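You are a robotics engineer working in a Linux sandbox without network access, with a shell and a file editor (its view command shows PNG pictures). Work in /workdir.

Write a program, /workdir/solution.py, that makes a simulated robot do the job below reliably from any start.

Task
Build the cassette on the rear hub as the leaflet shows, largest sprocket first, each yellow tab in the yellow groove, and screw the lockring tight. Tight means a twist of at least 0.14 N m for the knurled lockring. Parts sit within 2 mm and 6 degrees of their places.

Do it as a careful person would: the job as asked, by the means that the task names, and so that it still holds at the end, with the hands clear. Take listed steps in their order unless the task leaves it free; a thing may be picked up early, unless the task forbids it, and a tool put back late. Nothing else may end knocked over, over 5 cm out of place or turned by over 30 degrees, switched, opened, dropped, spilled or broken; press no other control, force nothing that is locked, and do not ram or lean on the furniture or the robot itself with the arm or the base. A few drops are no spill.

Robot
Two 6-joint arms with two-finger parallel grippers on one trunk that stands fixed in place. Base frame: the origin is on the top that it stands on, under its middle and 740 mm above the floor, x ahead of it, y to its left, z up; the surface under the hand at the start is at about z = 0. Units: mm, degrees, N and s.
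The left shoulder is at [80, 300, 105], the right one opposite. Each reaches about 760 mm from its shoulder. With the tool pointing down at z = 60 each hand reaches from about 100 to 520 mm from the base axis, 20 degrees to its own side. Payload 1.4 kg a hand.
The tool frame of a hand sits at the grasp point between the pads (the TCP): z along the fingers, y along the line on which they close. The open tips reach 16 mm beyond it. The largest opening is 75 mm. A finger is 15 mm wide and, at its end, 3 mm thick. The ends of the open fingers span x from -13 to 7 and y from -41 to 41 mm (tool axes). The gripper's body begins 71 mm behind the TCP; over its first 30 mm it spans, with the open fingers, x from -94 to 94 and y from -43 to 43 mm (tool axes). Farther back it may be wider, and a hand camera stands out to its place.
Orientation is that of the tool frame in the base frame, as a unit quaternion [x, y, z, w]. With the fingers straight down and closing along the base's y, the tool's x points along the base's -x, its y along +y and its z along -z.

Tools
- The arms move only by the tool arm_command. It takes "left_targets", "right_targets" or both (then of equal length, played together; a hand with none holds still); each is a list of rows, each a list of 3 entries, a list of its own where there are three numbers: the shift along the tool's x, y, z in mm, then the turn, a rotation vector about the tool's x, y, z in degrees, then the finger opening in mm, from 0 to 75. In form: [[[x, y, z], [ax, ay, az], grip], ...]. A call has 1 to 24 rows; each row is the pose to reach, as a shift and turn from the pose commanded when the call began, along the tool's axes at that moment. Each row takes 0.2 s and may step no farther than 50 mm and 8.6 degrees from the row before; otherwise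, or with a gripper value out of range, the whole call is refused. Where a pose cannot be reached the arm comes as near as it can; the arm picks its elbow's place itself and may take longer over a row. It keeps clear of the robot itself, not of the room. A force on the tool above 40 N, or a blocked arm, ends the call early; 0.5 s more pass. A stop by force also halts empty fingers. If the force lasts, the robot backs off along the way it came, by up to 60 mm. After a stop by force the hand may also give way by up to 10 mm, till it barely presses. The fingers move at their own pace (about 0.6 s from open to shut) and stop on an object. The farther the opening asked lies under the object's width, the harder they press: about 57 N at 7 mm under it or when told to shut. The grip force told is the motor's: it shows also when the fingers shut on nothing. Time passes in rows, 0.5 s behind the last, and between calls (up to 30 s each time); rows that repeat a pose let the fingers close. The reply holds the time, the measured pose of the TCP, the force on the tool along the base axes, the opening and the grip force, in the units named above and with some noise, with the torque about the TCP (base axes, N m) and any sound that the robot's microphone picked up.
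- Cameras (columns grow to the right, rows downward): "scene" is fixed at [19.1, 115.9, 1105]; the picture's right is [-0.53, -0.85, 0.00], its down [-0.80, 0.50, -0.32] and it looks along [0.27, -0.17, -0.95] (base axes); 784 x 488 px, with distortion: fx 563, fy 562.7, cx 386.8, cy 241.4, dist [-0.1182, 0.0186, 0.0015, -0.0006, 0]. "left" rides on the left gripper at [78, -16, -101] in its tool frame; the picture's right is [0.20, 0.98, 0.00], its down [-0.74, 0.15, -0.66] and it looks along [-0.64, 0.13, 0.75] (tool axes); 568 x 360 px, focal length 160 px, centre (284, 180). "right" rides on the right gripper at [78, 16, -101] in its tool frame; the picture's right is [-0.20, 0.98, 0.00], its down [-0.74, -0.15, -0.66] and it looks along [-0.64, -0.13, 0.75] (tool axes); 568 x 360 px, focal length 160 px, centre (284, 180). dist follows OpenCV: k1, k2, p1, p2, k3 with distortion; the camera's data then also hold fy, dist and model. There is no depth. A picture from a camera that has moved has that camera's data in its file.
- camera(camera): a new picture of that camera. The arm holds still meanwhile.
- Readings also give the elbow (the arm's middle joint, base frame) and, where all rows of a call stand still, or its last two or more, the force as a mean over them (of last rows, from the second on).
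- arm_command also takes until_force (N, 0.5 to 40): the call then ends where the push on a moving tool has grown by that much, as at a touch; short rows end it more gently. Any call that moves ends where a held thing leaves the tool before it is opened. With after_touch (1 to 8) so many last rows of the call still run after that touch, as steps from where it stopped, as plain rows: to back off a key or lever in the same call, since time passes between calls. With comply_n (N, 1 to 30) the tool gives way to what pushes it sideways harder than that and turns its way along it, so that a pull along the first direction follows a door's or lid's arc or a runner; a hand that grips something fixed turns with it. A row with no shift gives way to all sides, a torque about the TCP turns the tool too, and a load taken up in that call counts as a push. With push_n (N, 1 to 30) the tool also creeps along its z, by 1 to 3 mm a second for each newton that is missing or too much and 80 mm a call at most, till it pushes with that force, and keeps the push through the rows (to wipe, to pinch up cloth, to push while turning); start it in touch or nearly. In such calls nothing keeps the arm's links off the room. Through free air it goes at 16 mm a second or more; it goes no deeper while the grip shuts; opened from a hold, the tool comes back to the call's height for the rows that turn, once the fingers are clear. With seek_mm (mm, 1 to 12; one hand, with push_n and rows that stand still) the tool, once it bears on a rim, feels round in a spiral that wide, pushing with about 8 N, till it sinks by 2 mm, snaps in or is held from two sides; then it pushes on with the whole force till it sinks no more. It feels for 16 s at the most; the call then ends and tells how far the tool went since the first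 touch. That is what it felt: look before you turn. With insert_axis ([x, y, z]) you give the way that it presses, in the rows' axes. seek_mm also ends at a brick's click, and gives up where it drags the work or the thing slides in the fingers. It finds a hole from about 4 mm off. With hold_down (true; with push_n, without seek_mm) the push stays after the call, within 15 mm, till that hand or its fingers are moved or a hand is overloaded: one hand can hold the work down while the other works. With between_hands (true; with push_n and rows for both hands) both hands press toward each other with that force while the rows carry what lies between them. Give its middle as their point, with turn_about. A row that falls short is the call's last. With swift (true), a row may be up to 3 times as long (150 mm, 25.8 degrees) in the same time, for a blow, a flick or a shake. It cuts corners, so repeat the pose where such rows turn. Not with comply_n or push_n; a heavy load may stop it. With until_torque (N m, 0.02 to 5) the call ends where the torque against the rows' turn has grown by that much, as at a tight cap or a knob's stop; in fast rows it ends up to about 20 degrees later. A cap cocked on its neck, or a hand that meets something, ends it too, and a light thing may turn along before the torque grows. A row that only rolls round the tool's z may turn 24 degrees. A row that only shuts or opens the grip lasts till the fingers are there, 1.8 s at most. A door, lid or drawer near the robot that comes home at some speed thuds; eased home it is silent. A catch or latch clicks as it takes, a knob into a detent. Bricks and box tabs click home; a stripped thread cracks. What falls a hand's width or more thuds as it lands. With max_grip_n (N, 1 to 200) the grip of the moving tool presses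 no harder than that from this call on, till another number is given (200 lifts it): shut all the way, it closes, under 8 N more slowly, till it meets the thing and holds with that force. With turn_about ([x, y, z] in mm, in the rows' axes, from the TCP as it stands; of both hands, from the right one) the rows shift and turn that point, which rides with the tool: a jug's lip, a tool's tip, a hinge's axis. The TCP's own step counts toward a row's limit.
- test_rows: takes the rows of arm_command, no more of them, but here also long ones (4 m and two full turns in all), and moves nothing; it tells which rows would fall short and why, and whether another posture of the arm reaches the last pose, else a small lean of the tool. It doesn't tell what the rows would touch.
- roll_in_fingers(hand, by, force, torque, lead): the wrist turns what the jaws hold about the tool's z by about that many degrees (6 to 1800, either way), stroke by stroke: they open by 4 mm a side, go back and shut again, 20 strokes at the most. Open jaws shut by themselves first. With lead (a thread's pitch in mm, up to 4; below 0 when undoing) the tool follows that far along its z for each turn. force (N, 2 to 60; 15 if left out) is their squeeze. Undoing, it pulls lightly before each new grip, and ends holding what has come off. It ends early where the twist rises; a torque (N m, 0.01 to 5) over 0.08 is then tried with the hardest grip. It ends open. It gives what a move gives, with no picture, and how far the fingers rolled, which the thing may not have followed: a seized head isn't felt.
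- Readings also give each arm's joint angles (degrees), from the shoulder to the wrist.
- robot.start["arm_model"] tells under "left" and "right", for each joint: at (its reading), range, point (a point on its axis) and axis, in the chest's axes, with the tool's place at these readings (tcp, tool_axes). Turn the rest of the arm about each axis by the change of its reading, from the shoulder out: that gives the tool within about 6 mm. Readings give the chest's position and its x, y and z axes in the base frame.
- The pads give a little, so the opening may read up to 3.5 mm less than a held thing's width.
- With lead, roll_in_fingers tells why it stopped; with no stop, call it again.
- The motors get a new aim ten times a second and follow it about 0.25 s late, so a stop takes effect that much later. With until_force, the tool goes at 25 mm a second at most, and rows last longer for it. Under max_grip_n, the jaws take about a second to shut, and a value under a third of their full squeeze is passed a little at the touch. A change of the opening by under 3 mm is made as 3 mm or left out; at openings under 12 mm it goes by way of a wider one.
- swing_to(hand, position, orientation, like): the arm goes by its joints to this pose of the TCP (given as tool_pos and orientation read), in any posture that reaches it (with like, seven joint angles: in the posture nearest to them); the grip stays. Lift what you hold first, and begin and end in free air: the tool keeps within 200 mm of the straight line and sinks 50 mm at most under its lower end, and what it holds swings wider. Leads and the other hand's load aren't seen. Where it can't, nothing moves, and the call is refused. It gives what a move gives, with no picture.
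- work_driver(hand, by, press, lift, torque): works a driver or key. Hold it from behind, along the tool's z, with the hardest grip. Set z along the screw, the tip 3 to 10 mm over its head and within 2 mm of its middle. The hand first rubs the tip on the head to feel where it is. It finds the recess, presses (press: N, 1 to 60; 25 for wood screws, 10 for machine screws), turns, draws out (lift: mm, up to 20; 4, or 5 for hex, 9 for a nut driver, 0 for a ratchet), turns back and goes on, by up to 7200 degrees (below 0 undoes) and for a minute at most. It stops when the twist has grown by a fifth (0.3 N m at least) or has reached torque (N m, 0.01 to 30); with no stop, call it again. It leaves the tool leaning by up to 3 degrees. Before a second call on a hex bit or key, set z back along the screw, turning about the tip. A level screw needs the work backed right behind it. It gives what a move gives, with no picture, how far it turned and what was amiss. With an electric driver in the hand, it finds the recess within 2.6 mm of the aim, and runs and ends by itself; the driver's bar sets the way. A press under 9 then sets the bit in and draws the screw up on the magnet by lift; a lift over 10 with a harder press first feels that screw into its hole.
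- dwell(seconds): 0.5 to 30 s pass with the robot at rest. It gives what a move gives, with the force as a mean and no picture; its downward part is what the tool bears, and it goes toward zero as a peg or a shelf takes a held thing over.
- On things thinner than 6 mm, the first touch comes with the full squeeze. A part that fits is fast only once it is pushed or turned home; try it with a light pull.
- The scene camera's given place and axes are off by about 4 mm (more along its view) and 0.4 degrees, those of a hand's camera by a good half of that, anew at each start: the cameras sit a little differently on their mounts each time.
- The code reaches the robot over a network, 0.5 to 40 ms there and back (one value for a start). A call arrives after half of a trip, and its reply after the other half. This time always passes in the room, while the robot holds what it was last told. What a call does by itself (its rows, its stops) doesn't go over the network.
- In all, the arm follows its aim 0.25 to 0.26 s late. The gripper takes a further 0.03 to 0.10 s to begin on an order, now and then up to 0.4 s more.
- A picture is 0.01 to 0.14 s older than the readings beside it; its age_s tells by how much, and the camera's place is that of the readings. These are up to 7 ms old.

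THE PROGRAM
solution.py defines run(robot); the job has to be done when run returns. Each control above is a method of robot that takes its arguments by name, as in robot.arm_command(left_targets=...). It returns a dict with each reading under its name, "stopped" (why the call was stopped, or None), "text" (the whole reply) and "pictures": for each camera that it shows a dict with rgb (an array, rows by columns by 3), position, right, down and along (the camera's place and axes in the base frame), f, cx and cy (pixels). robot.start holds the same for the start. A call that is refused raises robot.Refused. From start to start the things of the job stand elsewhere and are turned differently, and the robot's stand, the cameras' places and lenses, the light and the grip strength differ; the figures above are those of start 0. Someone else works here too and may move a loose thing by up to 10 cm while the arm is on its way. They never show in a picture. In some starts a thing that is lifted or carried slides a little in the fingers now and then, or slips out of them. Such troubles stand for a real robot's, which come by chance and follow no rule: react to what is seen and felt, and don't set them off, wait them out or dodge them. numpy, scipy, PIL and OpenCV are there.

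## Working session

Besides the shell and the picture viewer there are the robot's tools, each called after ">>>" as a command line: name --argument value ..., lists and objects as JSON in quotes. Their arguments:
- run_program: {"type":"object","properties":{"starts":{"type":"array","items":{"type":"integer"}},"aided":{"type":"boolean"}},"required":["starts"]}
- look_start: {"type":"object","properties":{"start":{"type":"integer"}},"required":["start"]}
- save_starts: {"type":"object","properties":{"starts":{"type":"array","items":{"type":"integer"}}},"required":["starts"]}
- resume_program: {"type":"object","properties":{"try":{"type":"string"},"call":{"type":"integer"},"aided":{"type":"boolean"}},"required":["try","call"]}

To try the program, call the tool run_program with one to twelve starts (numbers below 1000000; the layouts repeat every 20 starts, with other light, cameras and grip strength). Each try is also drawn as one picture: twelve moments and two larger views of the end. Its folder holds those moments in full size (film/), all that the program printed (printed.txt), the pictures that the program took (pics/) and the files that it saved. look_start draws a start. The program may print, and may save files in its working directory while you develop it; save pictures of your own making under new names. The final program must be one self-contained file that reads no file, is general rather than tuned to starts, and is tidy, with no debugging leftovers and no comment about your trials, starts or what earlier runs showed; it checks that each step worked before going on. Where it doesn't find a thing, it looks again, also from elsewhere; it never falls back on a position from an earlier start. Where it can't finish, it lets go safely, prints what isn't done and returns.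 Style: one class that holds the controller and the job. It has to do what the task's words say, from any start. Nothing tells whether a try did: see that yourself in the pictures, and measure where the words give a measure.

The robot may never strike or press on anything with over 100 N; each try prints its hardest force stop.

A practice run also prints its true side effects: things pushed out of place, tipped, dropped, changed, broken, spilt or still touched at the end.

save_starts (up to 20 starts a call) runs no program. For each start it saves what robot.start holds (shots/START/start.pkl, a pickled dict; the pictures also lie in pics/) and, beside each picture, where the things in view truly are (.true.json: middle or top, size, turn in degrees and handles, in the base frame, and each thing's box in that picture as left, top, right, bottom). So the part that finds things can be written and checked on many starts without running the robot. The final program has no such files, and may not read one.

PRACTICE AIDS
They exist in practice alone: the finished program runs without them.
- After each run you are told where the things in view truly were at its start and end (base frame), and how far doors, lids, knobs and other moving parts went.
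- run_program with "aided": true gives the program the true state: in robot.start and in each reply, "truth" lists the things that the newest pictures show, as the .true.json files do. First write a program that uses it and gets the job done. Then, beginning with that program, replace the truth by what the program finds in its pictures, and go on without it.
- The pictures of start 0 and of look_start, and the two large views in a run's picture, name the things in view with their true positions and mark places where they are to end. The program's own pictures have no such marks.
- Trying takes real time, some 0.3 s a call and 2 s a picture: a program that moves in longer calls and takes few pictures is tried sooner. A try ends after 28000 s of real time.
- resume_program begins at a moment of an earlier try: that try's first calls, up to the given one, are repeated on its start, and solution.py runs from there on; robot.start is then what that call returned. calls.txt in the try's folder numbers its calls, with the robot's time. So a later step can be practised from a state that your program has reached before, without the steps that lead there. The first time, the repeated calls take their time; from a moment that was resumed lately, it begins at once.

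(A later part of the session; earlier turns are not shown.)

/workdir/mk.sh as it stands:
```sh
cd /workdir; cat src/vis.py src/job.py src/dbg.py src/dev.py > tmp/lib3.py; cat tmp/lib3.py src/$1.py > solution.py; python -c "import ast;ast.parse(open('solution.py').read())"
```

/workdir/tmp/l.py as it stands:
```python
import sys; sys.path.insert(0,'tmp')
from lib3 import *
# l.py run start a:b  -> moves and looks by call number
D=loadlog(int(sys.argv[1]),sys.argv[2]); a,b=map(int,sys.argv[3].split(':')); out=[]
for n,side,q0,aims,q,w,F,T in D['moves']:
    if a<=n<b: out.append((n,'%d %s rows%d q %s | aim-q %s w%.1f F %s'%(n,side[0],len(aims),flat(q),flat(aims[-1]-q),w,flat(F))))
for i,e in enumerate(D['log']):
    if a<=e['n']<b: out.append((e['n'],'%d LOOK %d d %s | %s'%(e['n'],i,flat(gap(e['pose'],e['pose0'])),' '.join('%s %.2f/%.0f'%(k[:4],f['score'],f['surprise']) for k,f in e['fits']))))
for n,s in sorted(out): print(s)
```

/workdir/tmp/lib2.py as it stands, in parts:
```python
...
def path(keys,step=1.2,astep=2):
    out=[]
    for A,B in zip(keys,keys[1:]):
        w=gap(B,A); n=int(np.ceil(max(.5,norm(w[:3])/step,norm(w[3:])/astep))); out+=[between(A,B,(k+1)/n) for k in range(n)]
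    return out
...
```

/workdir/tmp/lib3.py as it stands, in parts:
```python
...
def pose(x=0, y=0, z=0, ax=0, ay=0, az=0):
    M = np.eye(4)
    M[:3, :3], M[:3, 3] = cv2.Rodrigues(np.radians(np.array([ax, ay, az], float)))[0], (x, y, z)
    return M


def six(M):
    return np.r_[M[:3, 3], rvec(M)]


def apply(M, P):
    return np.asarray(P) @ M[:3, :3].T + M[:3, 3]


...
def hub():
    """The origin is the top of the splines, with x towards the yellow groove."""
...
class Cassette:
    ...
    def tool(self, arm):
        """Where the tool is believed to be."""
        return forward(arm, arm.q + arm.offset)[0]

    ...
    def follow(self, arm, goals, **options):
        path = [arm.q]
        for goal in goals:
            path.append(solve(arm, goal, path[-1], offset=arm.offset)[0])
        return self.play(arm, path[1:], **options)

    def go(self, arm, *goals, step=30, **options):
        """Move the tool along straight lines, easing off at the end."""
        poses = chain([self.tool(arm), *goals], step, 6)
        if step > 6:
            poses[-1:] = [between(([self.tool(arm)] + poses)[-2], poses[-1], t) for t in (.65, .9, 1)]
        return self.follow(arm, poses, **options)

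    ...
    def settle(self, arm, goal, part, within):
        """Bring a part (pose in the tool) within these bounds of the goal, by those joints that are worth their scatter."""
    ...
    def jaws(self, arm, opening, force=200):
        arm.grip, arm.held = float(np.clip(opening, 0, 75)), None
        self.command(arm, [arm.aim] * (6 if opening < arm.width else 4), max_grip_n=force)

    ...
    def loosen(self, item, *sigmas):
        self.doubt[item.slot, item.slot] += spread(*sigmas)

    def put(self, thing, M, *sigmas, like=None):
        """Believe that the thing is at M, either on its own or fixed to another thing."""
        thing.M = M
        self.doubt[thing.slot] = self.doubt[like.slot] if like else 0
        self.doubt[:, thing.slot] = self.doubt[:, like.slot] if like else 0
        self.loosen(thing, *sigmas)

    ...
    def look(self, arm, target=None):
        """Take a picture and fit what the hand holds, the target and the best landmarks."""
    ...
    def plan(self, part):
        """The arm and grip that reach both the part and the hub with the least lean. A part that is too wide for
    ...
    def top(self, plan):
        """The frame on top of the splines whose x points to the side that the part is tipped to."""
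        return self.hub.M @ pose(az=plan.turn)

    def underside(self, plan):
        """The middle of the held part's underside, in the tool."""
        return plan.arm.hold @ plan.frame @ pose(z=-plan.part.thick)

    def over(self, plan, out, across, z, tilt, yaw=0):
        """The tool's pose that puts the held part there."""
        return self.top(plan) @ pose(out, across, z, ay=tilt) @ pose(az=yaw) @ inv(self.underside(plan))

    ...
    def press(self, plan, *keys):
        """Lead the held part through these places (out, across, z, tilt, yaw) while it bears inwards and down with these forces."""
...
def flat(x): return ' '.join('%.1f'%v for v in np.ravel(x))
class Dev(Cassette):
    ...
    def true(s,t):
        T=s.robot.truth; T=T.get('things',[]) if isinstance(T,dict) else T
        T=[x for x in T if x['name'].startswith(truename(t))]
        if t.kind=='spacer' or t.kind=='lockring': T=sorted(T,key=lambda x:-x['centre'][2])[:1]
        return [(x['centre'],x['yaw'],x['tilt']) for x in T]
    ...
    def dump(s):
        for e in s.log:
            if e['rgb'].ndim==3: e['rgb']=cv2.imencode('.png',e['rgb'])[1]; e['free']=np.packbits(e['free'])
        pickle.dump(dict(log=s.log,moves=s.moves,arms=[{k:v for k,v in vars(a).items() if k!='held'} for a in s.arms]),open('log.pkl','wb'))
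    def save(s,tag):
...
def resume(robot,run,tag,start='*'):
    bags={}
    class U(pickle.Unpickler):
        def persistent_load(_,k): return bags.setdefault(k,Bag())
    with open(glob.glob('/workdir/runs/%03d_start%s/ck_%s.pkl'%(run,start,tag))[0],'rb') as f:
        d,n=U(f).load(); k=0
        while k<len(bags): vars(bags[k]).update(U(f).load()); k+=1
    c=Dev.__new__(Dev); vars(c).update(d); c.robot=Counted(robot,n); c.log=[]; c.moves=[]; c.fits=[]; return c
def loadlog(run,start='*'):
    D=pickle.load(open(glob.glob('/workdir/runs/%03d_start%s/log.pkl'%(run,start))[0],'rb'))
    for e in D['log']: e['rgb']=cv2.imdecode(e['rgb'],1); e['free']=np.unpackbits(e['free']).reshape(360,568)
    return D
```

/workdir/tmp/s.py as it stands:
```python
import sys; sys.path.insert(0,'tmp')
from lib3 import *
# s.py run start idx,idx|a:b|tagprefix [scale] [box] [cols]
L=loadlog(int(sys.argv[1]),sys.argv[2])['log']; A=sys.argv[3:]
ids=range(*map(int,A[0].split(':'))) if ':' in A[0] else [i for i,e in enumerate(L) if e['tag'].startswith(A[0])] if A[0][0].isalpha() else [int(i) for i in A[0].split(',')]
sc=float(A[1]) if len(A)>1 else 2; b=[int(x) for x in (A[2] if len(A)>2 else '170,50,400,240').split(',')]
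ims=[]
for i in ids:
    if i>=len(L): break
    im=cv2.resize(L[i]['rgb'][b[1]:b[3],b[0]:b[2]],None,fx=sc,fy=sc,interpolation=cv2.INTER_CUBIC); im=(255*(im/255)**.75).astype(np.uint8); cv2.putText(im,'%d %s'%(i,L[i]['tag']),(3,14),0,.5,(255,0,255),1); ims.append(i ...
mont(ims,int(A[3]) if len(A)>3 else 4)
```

```bash
cd /workdir && python - <<'E'
import sys; sys.path.insert(0,'tmp')
from lib3 import *
D=loadlog(47,4)
for a in D['arms']:
    F=inv(a['flange']); print(a['side'],apply(F,a['points']).round(1).tolist(),(a['axes']@F[:3,:3].T).round(3).tolist()); print(a['offset'],six(a['mount']))
E
python tmp/l.py 47 4 585:612 | cut -c1-150; python tmp/s.py 47 4 2,3,4,5,6,14 3.5 205,75,365,215 3
```

```text
left [[336.5, 6.2, 49.0], [317.0, 5.6, 7.8], [208.2, 2.1, -232.7], [-44.0, -0.8, -240.2], [-83.5, -0.4, -166.2], [-43.9, -0.1, -130.9]] [[-0.014, 0.009, 1.0], [-0.011, 1.0, -0.009], [-0.011, 1.0, -0.009], [-0.011, 1.0, -0.009], [-1.0, -0.011, -0.0], [-0.0, 0.0, -1.0]]
[ 1.47  0.19  0.59  0.99  1.34 -1.11] [  78.31  -16.   -101.    -34.18  -28.13   74.65]
right [[336.4, -4.7, 63.7], [317.5, -4.2, 22.2], [207.2, -1.7, -217.6], [-44.0, 0.5, -240.3], [-83.5, 0.3, -166.2], [-43.9, -0.0, -131.0]] [[0.027, 0.006, -1.0], [0.008, 1.0, 0.007], [0.008, 1.0, 0.007], [0.008, 1.0, 0.007], [1.0, -0.008, 0.0], [-0.0, 0.0, 1.0]]
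[-1.77  0.05  0.96  3.46 -2.48  0.15] [  81.33   14.52 -102.66  -29.51  -36.17   96.85]
585 r rows1 q 50.7 14.7 76.3 69.8 92.0 -0.3 | aim-q 0.0 -0.4 0.3 -0.4 -0.0 0.2 w37.3 F -0.7 -0.6 -0.1
586 r rows5 q 50.9 13.9 77.9 68.4 92.0 -0.7 | aim-q -0.2 -0.4 0.9 -0.6 -0.5 -0.5 w37.0 F 1.6 1.0 3.8
587 LOOK 1 d -0.1 0.1 -0.2 -0.0 0.0 0.0 | held 0.91/0 slid 0.91/0 12-t 0.71/0 14-t 0.71/0 28-t 0.73/0 hub 1.00/0
588 r rows4 q 50.8 13.9 78.0 68.4 92.0 -0.9 | aim-q -0.1 -0.4 0.9 -0.6 -0.4 -0.3 w50.1 F 1.0 1.0 1.6
589 r rows2 q 50.6 23.7 64.4 80.9 92.0 -0.5 | aim-q 0.1 0.7 -0.7 0.6 0.3 0.4 w50.1 F -1.6 -1.3 -1.2
590 LOOK 2 d 0.7 0.0 -0.2 -0.1 0.0 -0.1 | lock 1.00/2 12-t 0.54/0 28-t 0.77/0 hub 1.00/1
591 r rows3 q 50.6 23.7 64.6 81.5 91.6 -0.5 | aim-q -0.0 0.5 -0.1 0.2 -0.4 0.0 w50.1 F -0.3 0.0 -1.2
592 r rows3 q 50.6 23.8 64.1 81.3 91.8 -0.7 | aim-q -0.1 -1.1 0.5 -0.7 -0.3 -0.5 w50.1 F 0.1 0.6 0.5
593 r rows3 q 50.5 23.7 64.5 81.6 91.6 -0.4 | aim-q 0.0 0.7 -0.3 0.3 0.2 0.7 w50.1 F -0.7 -0.3 -0.8
594 r rows3 q 50.6 23.9 63.9 81.5 91.8 -0.5 | aim-q -0.1 -1.4 0.7 -0.9 -0.3 -0.4 w50.1 F -1.0 -0.5 -0.8
595 r rows3 q 50.7 24.0 64.1 81.8 91.6 0.2 | aim-q -0.2 0.6 -0.1 0.3 -0.4 0.0 w50.1 F -0.1 0.1 -1.1
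596 r rows1 q 50.8 24.1 63.9 82.0 91.9 0.3 | aim-q -0.2 -0.4 0.3 -0.4 -0.3 -0.1 w50.1 F 0.0 0.8 0.5
598 LOOK 3 d -1.6 0.2 -0.6 0.3 0.4 0.1 | lock 0.97/7 12-t 0.48/1 28-t 0.81/2 hub 1.00/1
599 r rows14 q 50.7 24.2 63.3 81.7 92.4 -0.7 | aim-q -0.3 -1.1 0.5 0.0 0.5 0.4 w45.3 F 0.1 0.3 -0.3
600 LOOK 4 d 1.9 0.2 -1.0 -0.2 0.0 -0.0 | lock 1.00/2 12-t 0.58/1 28-t 0.74/0 hub 0.99/2
601 r rows3 q 50.8 24.4 63.2 82.0 91.7 -0.3 | aim-q -0.1 0.8 0.7 0.4 0.1 0.3 w45.3 F -0.4 -0.5 0.1
602 r rows3 q 50.8 25.1 62.8 82.6 91.9 -0.3 | aim-q -0.0 0.3 0.9 0.1 0.7 -0.1 w45.3 F -1.3 -1.3 -1.7
603 r rows3 q 50.7 24.8 62.7 82.8 91.9 -1.1 | aim-q 0.0 -1.1 0.7 0.2 0.4 -0.3 w45.3 F 1.1 2.4 0.2
604 r rows3 q 50.8 25.0 62.1 83.1 92.0 -0.9 | aim-q -0.1 0.5 1.0 0.0 0.6 0.5 w45.3 F -0.2 -0.4 -0.7
605 r rows3 q 50.9 25.3 62.2 83.1 92.0 -0.7 | aim-q -0.1 0.6 0.4 0.4 0.4 0.3 w45.3 F 0.2 -0.2 0.0
606 r rows1 q 50.9 25.4 61.7 83.2 92.0 -0.7 | aim-q -0.0 -0.4 1.1 -0.4 0.3 0.1 w45.3 F 1.9 0.8 1.0
607 r rows3 q 50.9 25.6 61.6 83.7 92.0 -0.7 | aim-q -0.1 0.6 0.5 0.4 0.4 0.1 w45.3 F -0.6 0.0 -0.3
608 r rows1 q 50.9 25.9 61.0 84.0 92.0 -0.7 | aim-q -0.1 -0.5 1.1 -0.6 0.4 0.0 w45.3 F -1.3 -0.7 -0.9
609 r rows3 q 50.9 26.0 60.9 84.3 91.9 -1.1 | aim-q 0.0 0.7 0.7 0.3 0.4 0.0 w45.3 F -1.1 0.1 -0.4
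610 r rows3 q 50.9 26.6 60.5 84.8 91.9 -0.9 | aim-q 0.0 0.2 0.9 -0.0 0.4 0.3 w45.3 F -1.3 -1.6 -1.3
611 r rows1 q 51.0 26.7 60.2 84.8 92.0 -0.8 | aim-q -0.1 -0.4 0.8 -0.3 0.3 0.1 w45.3 F -0.8 -1.8 -2.1
```

View /workdir/tmp/a.png

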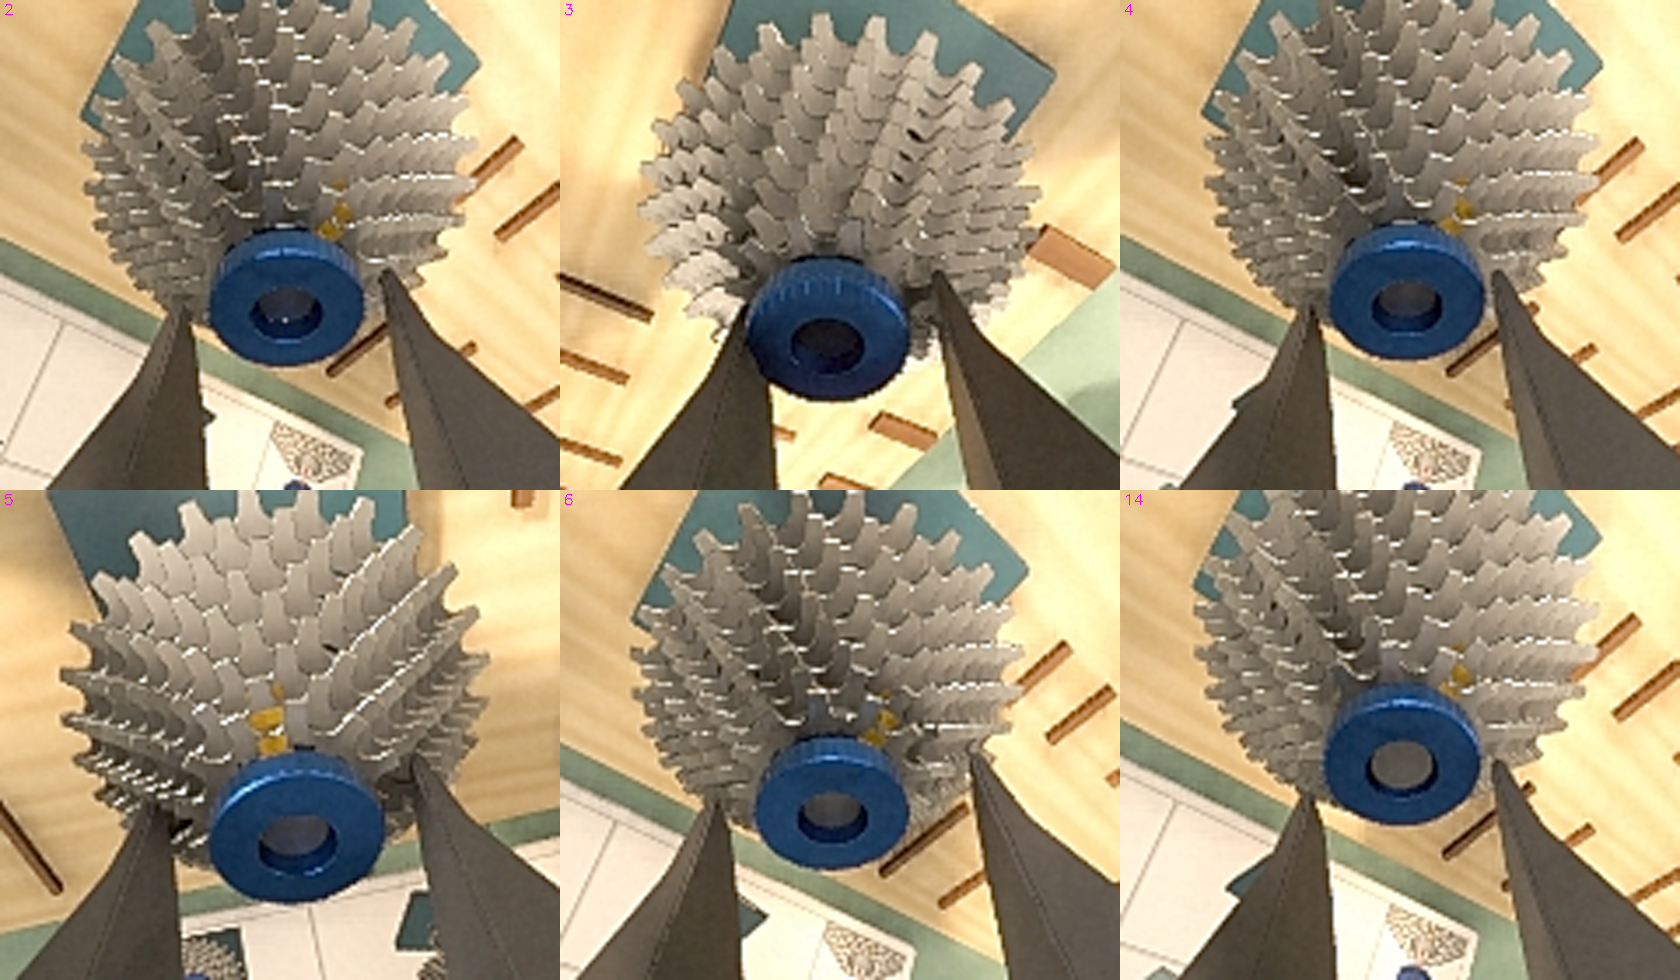

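```bash
cd /workdir
cat > src/y11.py <<'E'
def run(robot):
    c=resume(robot,44,'lock',4); plan=c.plan_; arm=plan.arm; part=plan.part
    try:
        c.go(arm,c.over(plan,0,0,13,0),step=8); c.look(arm,c.hub)
        c.settle(arm,c.over(plan,0,0,12,0)@c.underside(plan),c.underside(plan),(.5,.5,2,1,1,5))
        c.press(plan,*np.linspace((0,0,11,0,0,0,0),(0,0,7,0,0,0,1),5))
        c.jaws(arm,50); c.put(part,c.hub.M@pose(z=15),.2,.2,1,.2,.2,1,like=c.hub); part.seat=15; c.stack.append(part)
        def at(a,dz=0): return c.top(plan)@pose(z=(inv(c.hub.M)@part.M)[2,3]+dz+.5,az=a)@inv(plan.frame)@plan.grip
        A=40; force=12; n=0
        c.follow(arm,[at(a) for a in np.linspace(0,A,7)[1:]])
        for k in range(50):
            c.look(arm,part); e=six(inv(at(A))@c.tool(arm))
            if abs(e[:3]/[2.5,2.5,1]).max()>1: c.settle(arm,at(A),np.eye(4),(2.5,2.5,1,2,2,4))
            c.jaws(arm,0,force); w=arm.width
            c.follow(arm,[at(a) for a in np.linspace(A,-A,14)[1:]])
            T=arm.torque[2]; t=c.robot.last['text']
            if k%4==0 or T>.14: print(k,'e',flat(e[:3]),'z%.1f'%(inv(c.hub.M)@part.M)[2,3],c.true(part)[0][:2],'w',w,arm.width,'T',arm.torque,'lag6 %.1f'%(arm.aim-arm.motors)[5],'F',flat(c.robot.last[arm.side+'_ft_force']),c.robot.last[arm.side+'_finger_force'],[l for l in t.split('\n') if 'sound' in l or 'hear' in l])
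            c.jaws(arm,50); part.M=pose(z=-2*A/360*(T<.2))@part.M; c.loosen(part,0,0,.15,0,0,0)
            c.follow(arm,[at(a) for a in np.linspace(-A,A,14)[1:]])
            if k==30: c.save('lock2'); print('#',c.robot.n)
            if T>.2:
                n+=1; force=(12,12,20,35,200,200,0)[n]
                if not force: break
        c.look(arm,part); print(c.true(part),c.true(c.hub),c.true(c.parts[0]))
    except Trouble as e: print('TROUBLE',e)
    finally: c.dump()
E
sh mk.sh y11
```

```text
(no output)
```

>>> resume_program --try "runs/044_start4" --call 581 --aided true

```text
start 4: the program ran to its end; ended at 1327 s after 281 calls; force stops 0; side effects: none; picture: runs/048_start4/film.png
truly, at the start (base frame, mm): twenty eight tooth sprocket middle [375.0, 285.0, 17.0], turned -82.0 degrees; cassette spacer middle [176.0, 194.0, 17.0], turned -90.0 degrees; twenty six tooth sprocket middle [378.0, -348.0, 17.0], turned -104.0 degrees; cassette spacer middle [176.0, 119.0, 17.0], turned -90.0 degrees; twenty four tooth sprocket middle [385.0, 140.0, 17.0], turned -85.0 degrees; cassette spacer middle [176.0, 44.0, 17.0], turned -90.0 degrees; twenty two tooth sprocket middle [388.0, -210.0, 17.0], turned -73.0 degrees; cassette spacer middle [176.0, -31.0, 17.0], turned -90.0 degrees; twenty tooth sprocket middle [235.0, 300.0, 17.0], turned -99.0 degrees; cassette spacer middle [176.0, -106.0, 17.0], turned -90.0 degrees; eighteen tooth sprocket middle [245.0, -365.0, 17.0], turned -78.0 degrees; cassette spacer middle [176.0, -181.0, 17.0], turned -90.0 degrees; sixteen tooth sprocket middle [260.0, 185.0, 17.0], turned -96.0 degrees; cassette spacer middle [176.0, -256.0, 17.0], turned -90.0 degrees; fourteen tooth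 sprocket middle [270.0, -258.0, 17.0], turned -106.0 degrees; twelve tooth sprocket middle [270.0, 92.0, 18.0], turned -80.0 degrees
truly, at the end (base frame, mm): twenty eight tooth sprocket middle [302.0, -31.0, 106.0], turned -90.0 degrees; twenty six tooth sprocket middle [302.0, -31.0, 110.0], turned -90.0 degrees; twenty four tooth sprocket middle [302.0, -31.0, 114.0], turned -90.0 degrees; twenty two tooth sprocket middle [302.0, -30.0, 119.0], turned -90.0 degrees; twenty tooth sprocket middle [302.0, -30.0, 123.0], turned -91.0 degrees; eighteen tooth sprocket middle [302.0, -30.0, 127.0], turned -91.0 degrees; sixteen tooth sprocket middle [302.0, -30.0, 131.0], turned -91.0 degrees; fourteen tooth sprocket middle [302.0, -30.0, 136.0], turned -89.0 degrees; twelve tooth sprocket middle [302.0, -30.0, 139.0], turned -89.0 degrees; knurled lockring middle [302.0, -30.0, 144.0], turned 115.0 degrees; rear hub middle [302.0, -30.0, 79.0], turned -90.0 degrees; cassette board middle [301.0, -30.0, 8.0], turned -90.0 degrees; cassette leaflet middle [577.0, -7.0, 133.0], turned -91.0 degrees
0 e -0.3 -1.5 0.1 z14.8 ([301.0, -30.0, 150.0], 38.0) w 37.7 37.7 T [0.1  0.03 0.07] lag6 0.5 F -2.5 -2.8 0.6 13.3 []
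4 e 0.5 -1.0 0.0 z13.8 ([301.0, -30.0, 149.0], 82.0) w 37.5 36.8 T [-0.05  0.01  0.07] lag6 0.5 F -0.9 -1.1 -0.6 8.3 []
8 e 0.1 -1.5 0.6 z12.9 ([301.0, -30.0, 148.0], 155.0) w 37.5 36.8 T [-0.07  0.01  0.03] lag6 0.4 F -2.0 -0.4 -2.2 8.3 []
12 e -1.7 -2.7 -0.4 z12.1 ([302.0, -30.0, 148.0], -134.0) w 37.5 36.8 T [ 0.08 -0.02  0.08] lag6 0.2 F -2.1 -2.1 0.5 8.8 []
16 e 0.1 -0.3 0.0 z11.2 ([302.0, -30.0, 147.0], -61.0) w 37.5 36.8 T [0.14 0.04 0.07] lag6 0.3 F -1.9 -2.2 -0.5 9.0 []
20 e -0.3 -0.7 0.4 z10.3 ([302.0, -30.0, 146.0], 10.0) w 37.5 36.8 T [-0.01  0.02  0.03] lag6 0.5 F -1.4 -0.8 -0.1 9.4 []
24 e -0.4 -0.7 0.5 z9.0 ([302.0, -30.0, 145.0], 82.0) w 37.5 36.8 T [0.01 0.1  0.05] lag6 0.5 F -1.9 0.0 1.7 8.8 []
28 e -1.1 -2.1 0.6 z8.2 ([302.0, -30.0, 144.0], 154.0) w 37.5 36.8 T [0.03 0.09 0.11] lag6 0.3 F -1.2 -0.4 1.9 8.6 []
  STOP 746 stopped in row 13 (right hand): the held thing left the tool; the commanded pose is now the measured one
# 748
  STOP 754 stopped in row 11 (right hand): the held thing left the tool; the commanded pose is now the measured one
32 e -2.9 -2.9 2.2 z7.3 ([302.0, -30.0, 144.0], 115.0) w 38.0 37.0 T [0.02 0.02 0.01] lag6 0.2 F -0.3 -0.3 -0.2 9.3 []
  STOP 774 stopped in row 13 (right hand): the held thing left the tool; the commanded pose is now the measured one
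36 e -0.6 -0.1 -0.4 z6.9 ([302.0, -30.0, 144.0], 115.0) w 38.0 37.3 T [ 0.06  0.04 -0.03] lag6 0.8 F -1.4 -1.5 -0.5 7.6 []
40 e -0.3 0.6 -0.5 z6.5 ([302.0, -30.0, 144.0], 115.0) w 38.0 37.0 T [0.05 0.02 0.02] lag6 0.4 F -1.2 -1.6 0.3 8.0 []
44 e 1.2 -0.1 -0.4 z6.5 ([302.0, -30.0, 144.0], 115.0) w 38.0 37.0 T [0.06 0.01 0.04] lag6 0.3 F -0.6 -1.3 -0.6 8.9 []
  STOP 854 stopped in row 12 (right hand): the held thing left the tool; the commanded pose is now the measured one
48 e 1.5 1.8 -2.0 z6.5 ([302.0, -30.0, 144.0], 115.0) w 38.0 17.0 T [ 0.03 -0.09  0.01] lag6 0.0 F 1.3 -1.5 -1.3 1.2 []
  STOP 859 stopped in row 11 (right hand): the held thing left the tool; the commanded pose is now the measured one
[([302.0, -30.0, 144.0], 115.0, 0)] [([302.0, -30.0, 79.0], -90.0, 0)] [([302.0, -31.0, 106.0], -90.0, 0)]
```

```bash
cd /workdir && wc -l src/*.py && cat src/vis.py
```

```text
  178 src/arm.py
   21 src/dbg.py
   79 src/dev.py
   13 src/hook.py
  535 src/job.py
  310 src/vis.py
   27 src/x1.py
   23 src/x10.py
   18 src/x11.py
   16 src/x2.py
   18 src/x3.py
   29 src/x4.py
   18 src/x5.py
   22 src/x6.py
   25 src/x7.py
   20 src/x8.py
   23 src/x9.py
   63 src/xlib.py
    8 src/y1.py
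   11 src/y10.py
   26 src/y11.py
    5 src/y2.py
   19 src/y3.py
   17 src/y4.py
   19 src/y5.py
   16 src/y6.py
   31 src/y7.py
   15 src/y8.py
   41 src/y9.py
 1646 total
from itertools import product

import cv2
import numpy as np
from numpy.linalg import inv, norm
from scipy.spatial.transform import Rotation


class Bag:
    def __init__(self, **fields):
        vars(self).update(fields)


# Poses are 4 x 4 matrices, in mm and degrees.


def rvec(M):
    return np.degrees(Rotation.from_matrix(M[:3, :3]).as_rotvec())


def pose(x=0, y=0, z=0, ax=0, ay=0, az=0):
    M = np.eye(4)
    M[:3, :3], M[:3, 3] = cv2.Rodrigues(np.radians(np.array([ax, ay, az], float)))[0], (x, y, z)
    return M


def six(M):
    return np.r_[M[:3, 3], rvec(M)]


def apply(M, P):
    return np.asarray(P) @ M[:3, :3].T + M[:3, 3]


def gap(goal, M):
    """From M to the goal: shift and turn along the base's axes."""
    return np.r_[goal[:3, 3] - M[:3, 3], rvec(goal @ inv(M))]


def nudged(M, step):
    return pose(*M[:3, 3] + step[:3], *step[3:]) @ pose(0, 0, 0, *rvec(M))


def bearing(v):
    return np.degrees(np.arctan2(v[1], v[0]))


def yaw_of(M):
    return bearing([M[0, 0] + M[1, 1], M[1, 0] - M[0, 1]])


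def tilt_of(M):
    return np.degrees(np.arccos(np.clip(M[2, 2], -1, 1)))


def wrap(a, period=360):
    return (a + period / 2) % period - period / 2


def spread(*sigmas):
    return np.diag(np.square(np.array(sigmas, float)))


# Edge models. A row holds a point, its outward normal, its tangent, the height of the wall under it,
# weights on log RGB that give more inside the edge than outside, and a weight on mere brightness steps.
# A part's origin is the middle of its top face, with x towards its yellow tab.

METAL, YELLOW, RED, BLUE = (-1, 0, 1, .5), (.5, .5, -1, 0), (1, -1, 0, 0), (-1, 0, 1, 0)
DARK, LIGHT = (-.33, -.33, -.33, 0), (.33, .33, .33, 0)


def arc(r, angles, colour=DARK, x=0, z=0, out=1, wall=0):
    a = np.radians(angles)
    N = np.c_[np.cos(a), np.sin(a), 0 * a]
    return np.c_[N * r + [x, 0, z], out * N, np.cross([0, 0, 1], N), np.tile([wall, *colour], (len(a), 1))]


def circle(r, n, colour=DARK, **more):
    return arc(r, np.arange(n) * 360 / n, colour, **more)


def line(a, b, n, normal, colour, wall=0):
    a, b = np.array(a, float), np.array(b, float)
    P = a + (b - a) * ((np.arange(n) + .5) / n)[:, None]
    return np.c_[P, np.tile([*normal, *(b - a) / norm(b - a), wall, *colour], (n, 1))]


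def moved(M, model):
    R = M[:3, :3].T
    return np.c_[apply(M, model[:, :3]), model[:, 3:6] @ R, model[:, 6:9] @ R, model[:, 9:]]


def sprocket(teeth, thick):
    pitch = 6.4 / np.sin(np.pi / teeth)
    notch = arc(4, [115, 148, 180, 212, 245], METAL, x=pitch, out=-1, wall=1.8)
    rows = [moved(pose(az=90 + k * 360 / teeth), notch) for k in range(teeth)]
    rows += [moved(pose(az=90 + 180 / teeth), circle(pitch + 2.3, teeth, METAL, wall=1.8)),
             *(arc(r, np.r_[first:330:40] + a, METAL, out=-1, wall=1.8) for r, first in ((16.1, 40), (17.4, 60)) for a in (-4, 4))]
    if teeth >= 20:
        hole = circle(min(5.2, pitch - 36.3), 10, METAL, x=pitch - 13.3, out=-1, wall=1.8)
        rows += [moved(pose(az=a), hole) for a in range(30, 360, 60)]
    rows += [moved(pose(az=9 * s), line((17, 0, 0), (min(26, pitch - 5), 0, 0), 5, (0, s, 0), YELLOW)) for s in (-1, 1)]
    return Bag(name=f'{teeth}-tooth sprocket', kind='sprocket', radius=pitch + 2, thick=thick, rest=16 + thick,
               edges=np.vstack(rows), colour=METAL, probes=[(pitch - 5.5, pitch + 4.5), (19.5, 12)])


def spacer():
    edges = np.vstack([circle(20.25, 60, RED, wall=2.5), circle(17.7, 60, RED, out=-1, wall=2.5)])
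    return Bag(name='spacer', kind='spacer', radius=20.25, thick=2.5, rest=18.5, edges=edges, colour=RED,
               probes=[(19, 24), (19, 14)])


def lockring():
    edges = np.vstack([circle(19.2, 72, BLUE, wall=6.5), circle(8.6, 24, BLUE, out=-1, wall=6.5)])
    return Bag(name='lockring', kind='lockring', radius=19.2, thick=6.5, rest=20.7, edges=edges, colour=(-.4, 0, .4, 0),
               probes=[(15, 25), (15, 25), (14, 3)])


def hub():
    """The origin is the top of the splines, with x towards the yellow groove."""
    side = line((59.75, -56, -121.3), (59.75, 56, -121.3), 24, (1, 0, 0), BLUE, wall=8.7)
    rows = [moved(pose(az=a), side) for a in (90, 180, 270)] + [side[[0, 1, 2, -3, -2, -1]]]
    rows += [line((15.8, 3.9 * s, -35), (15.8, 3.9 * s, -1), 12, (0, s, 0), YELLOW) for s in (-1, 1)]
    rows += [line((r, -2.8, z), (r, 2.8, z), 8, (0, 0, s), YELLOW) for r, z, s in ((15, .3, 1), (15.8, -36.6, -1))]
    return Bag(name='hub', kind='hub', radius=85, thick=121.3, rest=140.8, edges=np.vstack(rows), colour=(-.4, .1, .3, 0),
               probes=[(54, 88), (45, 88)])


def finger_corners(width, side):
    corners = [(6.2, 0, 15), (-5.6, 0, 14.3), (-36.4, 0, -28.4), (7.4, 2.2, 14.5), (8.9, 6.3, -14.5), (9.8, 21.6, -53.9)]
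    return (np.array(corners) + [0, width / 2, 0]) * [1, side, 1]


def finger_edges(width):
    rows = []
    for s in (-1, 1):
        near, far, back, outer, knee, root = finger_corners(width, s)
        rows += [line(near, far, 4, (0, -s, 0), DARK), line(far, back, 16, (0, -s, 0), DARK), line(near, outer, 2, (1, 0, 1), DARK),
                 line(outer, knee, 10, (0, s, 0), DARK), line(knee, root, 14, (0, s, 0), DARK)]
    return np.vstack(rows)


# Pictures.


def sharpened(image):
    """The picture with the edges of a blurred camera steepened to those of a sharp one."""
    detail = image - cv2.GaussianBlur(image, (0, 0), 1.3)
    for amount in np.arange(0, 3, .4):
        sharp = (image + amount * detail).clip(0, 255)
        fine, coarse = (np.hypot(*np.gradient(cv2.GaussianBlur(sharp.mean(2), (0, 0), s))) for s in (.5, 1.5))
        edges = (coarse > np.percentile(coarse, 97)) & (coarse >= .97 * cv2.dilate(coarse, np.ones((3, 3))))
        if np.median(cv2.dilate(fine, np.ones((2, 2)))[edges] / coarse[edges]) > 2.1:
            break
    return sharp


def make_view(picture):
    image = sharpened(picture['rgb'].astype(np.float32))
    axes = np.array([picture['right'], picture['down'], picture['along']], float).T
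    return Bag(image=image, log=np.log(cv2.GaussianBlur(image, (0, 0), .6) + 12), free=np.ones(image.shape[:2], np.float32),
               f=picture['f'], c=np.array([picture['cx'], picture['cy']]) - .5, pose=pose(*picture['position'], *rvec(axes)))


def project(view, P):
    return P[..., :2] / np.maximum(P[..., 2:], 1) * view.f + view.c


def sample(image, uv, how=cv2.INTER_LINEAR):
    uv = uv.clip(-9999, 9999).astype(np.float32)
    return cv2.remap(image, uv[..., 0], uv[..., 1], how)


def patch(view, points, margin):
    """The part of the picture that these points (camera frame) span, widened or narrowed by a margin."""
    mask = np.zeros(view.free.shape, np.uint8)
    hull = cv2.convexHull(project(view, points).clip(-3000, 3000).round().astype(np.int32))
    cv2.fillConvexPoly(mask, hull, 1)
    return cv2.polylines(mask, [hull], True, int(margin > 0), 2 * abs(margin)) > 0


def outline(view, M, model):
    """The model's visible edge points, their pixels and their normals in the picture."""
    P = model[:, :3].copy()
    P[:, 2] -= model[:, 9] * (((inv(M)[:3, 3] - P) * model[:, 3:6]).sum(1) > 0)
    uv = project(view, apply(M, P))
    t = project(view, apply(M, P + .1 * model[:, 6:9])) - uv
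    n = np.c_[t[:, 1], -t[:, 0]] / (norm(t, axis=1)[:, None] + 1e-12)
    n *= np.sign(((project(view, apply(M, P + .1 * model[:, 3:6])) - uv) * n).sum(1))[:, None]
    return P, uv, n


def contrast_of(step, model):
    """How much a step in log RGB across each edge looks like that edge."""
    return np.maximum((step * model[..., 10:13]).sum(-1), model[..., 13] * abs(step.mean(-1)) - (model[..., 13] == 0) - .03)


def score(view, Ms, model, reach=1.3):
    """For each pose: the share of the unhidden edges that show their contrast."""
    P, _, n = outline(view, Ms[0], model)
    uv = project(view, P @ Ms[:, :3, :3].transpose(0, 2, 1) + Ms[:, None, :3, 3])
    inner, outer = uv - reach * n, uv + reach * n
    contrast = contrast_of(sample(view.log, inner) - sample(view.log, outer), model)
    free = sample(view.free, inner) * sample(view.free, outer) > .99
    return ((4 * contrast).clip(-1, 1) * free).sum(1) / np.maximum(free.sum(1), .35 * len(model))


def refine(view, M, model, guess, cov):
    """Pull the pose M (camera frame) onto the picture's edges; cov tells how far from the guess it may lie."""
    prior, swell = np.diag([0.] * 6 + [6]), 0
    prior[:6, :6] = inv(cov)
    for r in (3, 2, 1.5, 1.2, 1.2):
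        P, uv, n = outline(view, M, model)
        s = np.arange(-r - 1, r + 1.01, .25)
        along = uv[:, None] + (s + swell)[None, :, None] * n[:, None]
        tone, colour = sample(view.log, along), sample(view.image, along, cv2.INTER_CUBIC)
        contrast = contrast_of(tone[:, :-8] - tone[:, 8:], model[:, None])
        slope, s = norm(colour[:, 2:-6] - colour[:, 6:-2], axis=2), s[4:-4]
        merit = contrast.clip(0, .3) * (np.sqrt(slope) if r < 2.5 else 1) * np.exp(-.5 * (s / (1.5 * r)) ** 2)
        k = merit.argmax(1)
        away = abs(s - s[k][:, None])
        peak = np.maximum(merit - .6 * merit.max(1)[:, None], 0) * (away < 1.3) + 1e-9 * (away == 0)
        found = uv + (peak @ s / peak.sum(1) + swell)[:, None] * n
        trust = (contrast[np.arange(len(k)), k] / .2).clip(0, 1) ** 2 * (k > 0) * (k < len(s) - 1)
        trust *= sample(view.free, along).min(1) > .99
        for _ in range(3):
            C = apply(M, P)
            depth, nf = np.maximum(C[:, 2:], 1), n * view.f
            miss = ((project(view, C) - found) * n).sum(1) + swell
            grad = np.c_[nf, -(nf * C[:, :2] / depth).sum(1)] / depth @ M[:3, :3]
            J = np.c_[grad, np.radians(np.cross(P, grad)), np.ones(len(P))]
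            w = 2 * trust / (1 + (3 * miss / r) ** 2)
            H = J.T @ (J * w[:, None]) + prior
            x = -np.linalg.solve(H, J.T @ (w * miss) + prior @ np.r_[six(inv(guess) @ M), swell])
            M, swell = M @ pose(*x[:6]), swell + x[6]
    step = six(inv(guess) @ M)
    return Bag(M=M, cov=inv(H)[:6, :6], step=step, surprise=step @ prior[:6, :6] @ step, swell=swell,
               score=score(view, M[None], model)[0], rms=np.sqrt(w @ miss ** 2 / max(w.sum(), 1e-6)))


def search(view, guess, model, cov):
    """The best fit of the model near the guess (camera frame)."""
    pixels = np.sqrt(np.trace(cov[:3, :3]) + np.trace(cov[3:, 3:]) / 4) * view.f / norm(guess[:3, 3])
    if pixels < 1.2:
        return refine(view, guess, model, guess, cov)
    random, x, tries = np.random.default_rng(0), np.zeros((1, 6)), int(np.clip(40 * pixels ** 2, 200, 5000))
    for scale, n, reach in ((1.3, tries, 2.2), (.3, tries // 3, 1.6)):
        x = np.vstack([x, x[random.integers(len(x), size=n)] + scale * random.normal(size=(n, 6)) @ np.linalg.cholesky(cov).T])
        steps = np.tile(np.eye(4), (len(x), 1, 1))
        steps[:, :3, :3], steps[:, :3, 3] = Rotation.from_rotvec(x[:, 3:], degrees=True).as_matrix(), x[:, :3]
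        x = x[np.argsort(-score(view, guess @ steps, model[::1 + len(model) // 130], reach))[:8]]
    return max((refine(view, guess @ pose(*step), model, guess, cov) for step in x[:3]), key=lambda fit: fit.score)


def tab_angle(view, M):
    """At which angle the sprocket at M (camera frame) shows its yellow tab, or None."""
    uv = project(view, apply(M, [circle(r, 180)[:, :3] for r in (18.3, 19.3)]))
    yellow = sample(view.log, uv).mean(0) @ YELLOW[:3]
    free = sample(view.free, uv).min(0) > .99
    yellow = np.where(free, yellow - np.median(yellow[free]), np.nan) if free.any() else free * np.nan
    bump = np.nan_to_num(sum(np.roll(yellow, k) * (1 if abs(k) < 5 else -.6) for k in range(-10, 11)) / 9)
    return wrap(2 * bump.argmax()) if bump.max() > .2 else None


def candidates(view, thing, count, far):
    """Level poses, nearer than x = far, where the picture shows a round patch of the thing's size and colour."""
    cell, height = 1.5, min(thing.rest, 20)
    X, Y = np.meshgrid(np.arange(40, 640, cell), view.pose[1, 3] + np.arange(-400, 400, cell), indexing='ij')
    P = apply(inv(view.pose), np.dstack([X, Y, X * 0 + height]))
    uv = project(view, P)
    tint = sample(view.log, uv) @ np.float32(thing.colour[:3])
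    free = (sample(view.free, uv) > .99) & (P[..., 2] > 20) & (norm(P, axis=2) < (600 if thing.kind == 'hub' else 330))
    total, known = np.zeros_like(tint), np.zeros_like(tint)
    for radii, way in product(thing.probes, circle(1, 20)[:, :2]):
        inner, outer = (tuple(-(r * way / cell).round().astype(int)) for r in radii)
        both = np.roll(free, inner, (0, 1)) & np.roll(free, outer, (0, 1))
        total += (4 * (np.roll(tint, inner, (0, 1)) - np.roll(tint, outer, (0, 1)))).clip(-1, 1) * both
        known += both
    merit, poses = cv2.GaussianBlur(total / np.maximum(known, 15 * len(thing.probes)), (0, 0), .7) * (X < far), []
    while len(poses) < count and merit.max() > .3:
        k = np.unravel_index(merit.argmax(), merit.shape)
        merit[np.hypot(X - X[k], Y - Y[k]) < 25] = 0
        poses.append(pose(X[k], Y[k], thing.rest))
    return poses


def identify(view, thing, M, loose):
    """Fit the thing at a candidate's place; the score is low unless its outline and its yellow mark agree too."""
    guess = inv(view.pose) @ M
    ray = np.r_[inv(guess)[:3, 3], 0, 0, 0]
    if thing.kind == 'hub':
        plate = thing.edges[thing.edges[:, 10] < 0]
        guess = max((guess @ pose(x, y, az=a) for x, y, a in product(*[range(-12, 13, 6)] * 2, range(0, 90, 4))),
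                    key=lambda T: score(view, T[None], plate, 3)[0])
        guess = search(view, guess @ pose(z=-121), moved(pose(z=121), plate), spread(4, 4, 6, 3, 3, 3)).M @ pose(z=121)
        fits = [search(view, guess @ pose(az=a), thing.edges, spread(3, 3, 3, 1, 1, 1)) for a in range(0, 360, 90)]
        for fit in fits:
            fit.score = min(fit.score, score(view, fit.M[None], thing.edges[len(plate):])[0] + .1)
        return max(fits, key=lambda fit: fit.score)
    if thing.kind == 'sprocket':
        guess = guess @ pose(az=tab_angle(view, guess) or 0)
        ray = np.r_[inv(guess)[:3, 3], 0, 0, 0]
    fit = search(view, guess, thing.edges, spread(2, 2, loose, loose, loose, 2.5) + 1e-4 * np.outer(ray, ray))
    fit.score = min(fit.score, score(view, fit.M[None], thing.edges[:len(thing.edges) // 2], 1)[0])
    if thing.kind == 'sprocket':
        angle = tab_angle(view, fit.M)
        fit.score *= angle is not None and abs(angle) < 6
    else:
        fit.score -= .12
    return fit
```

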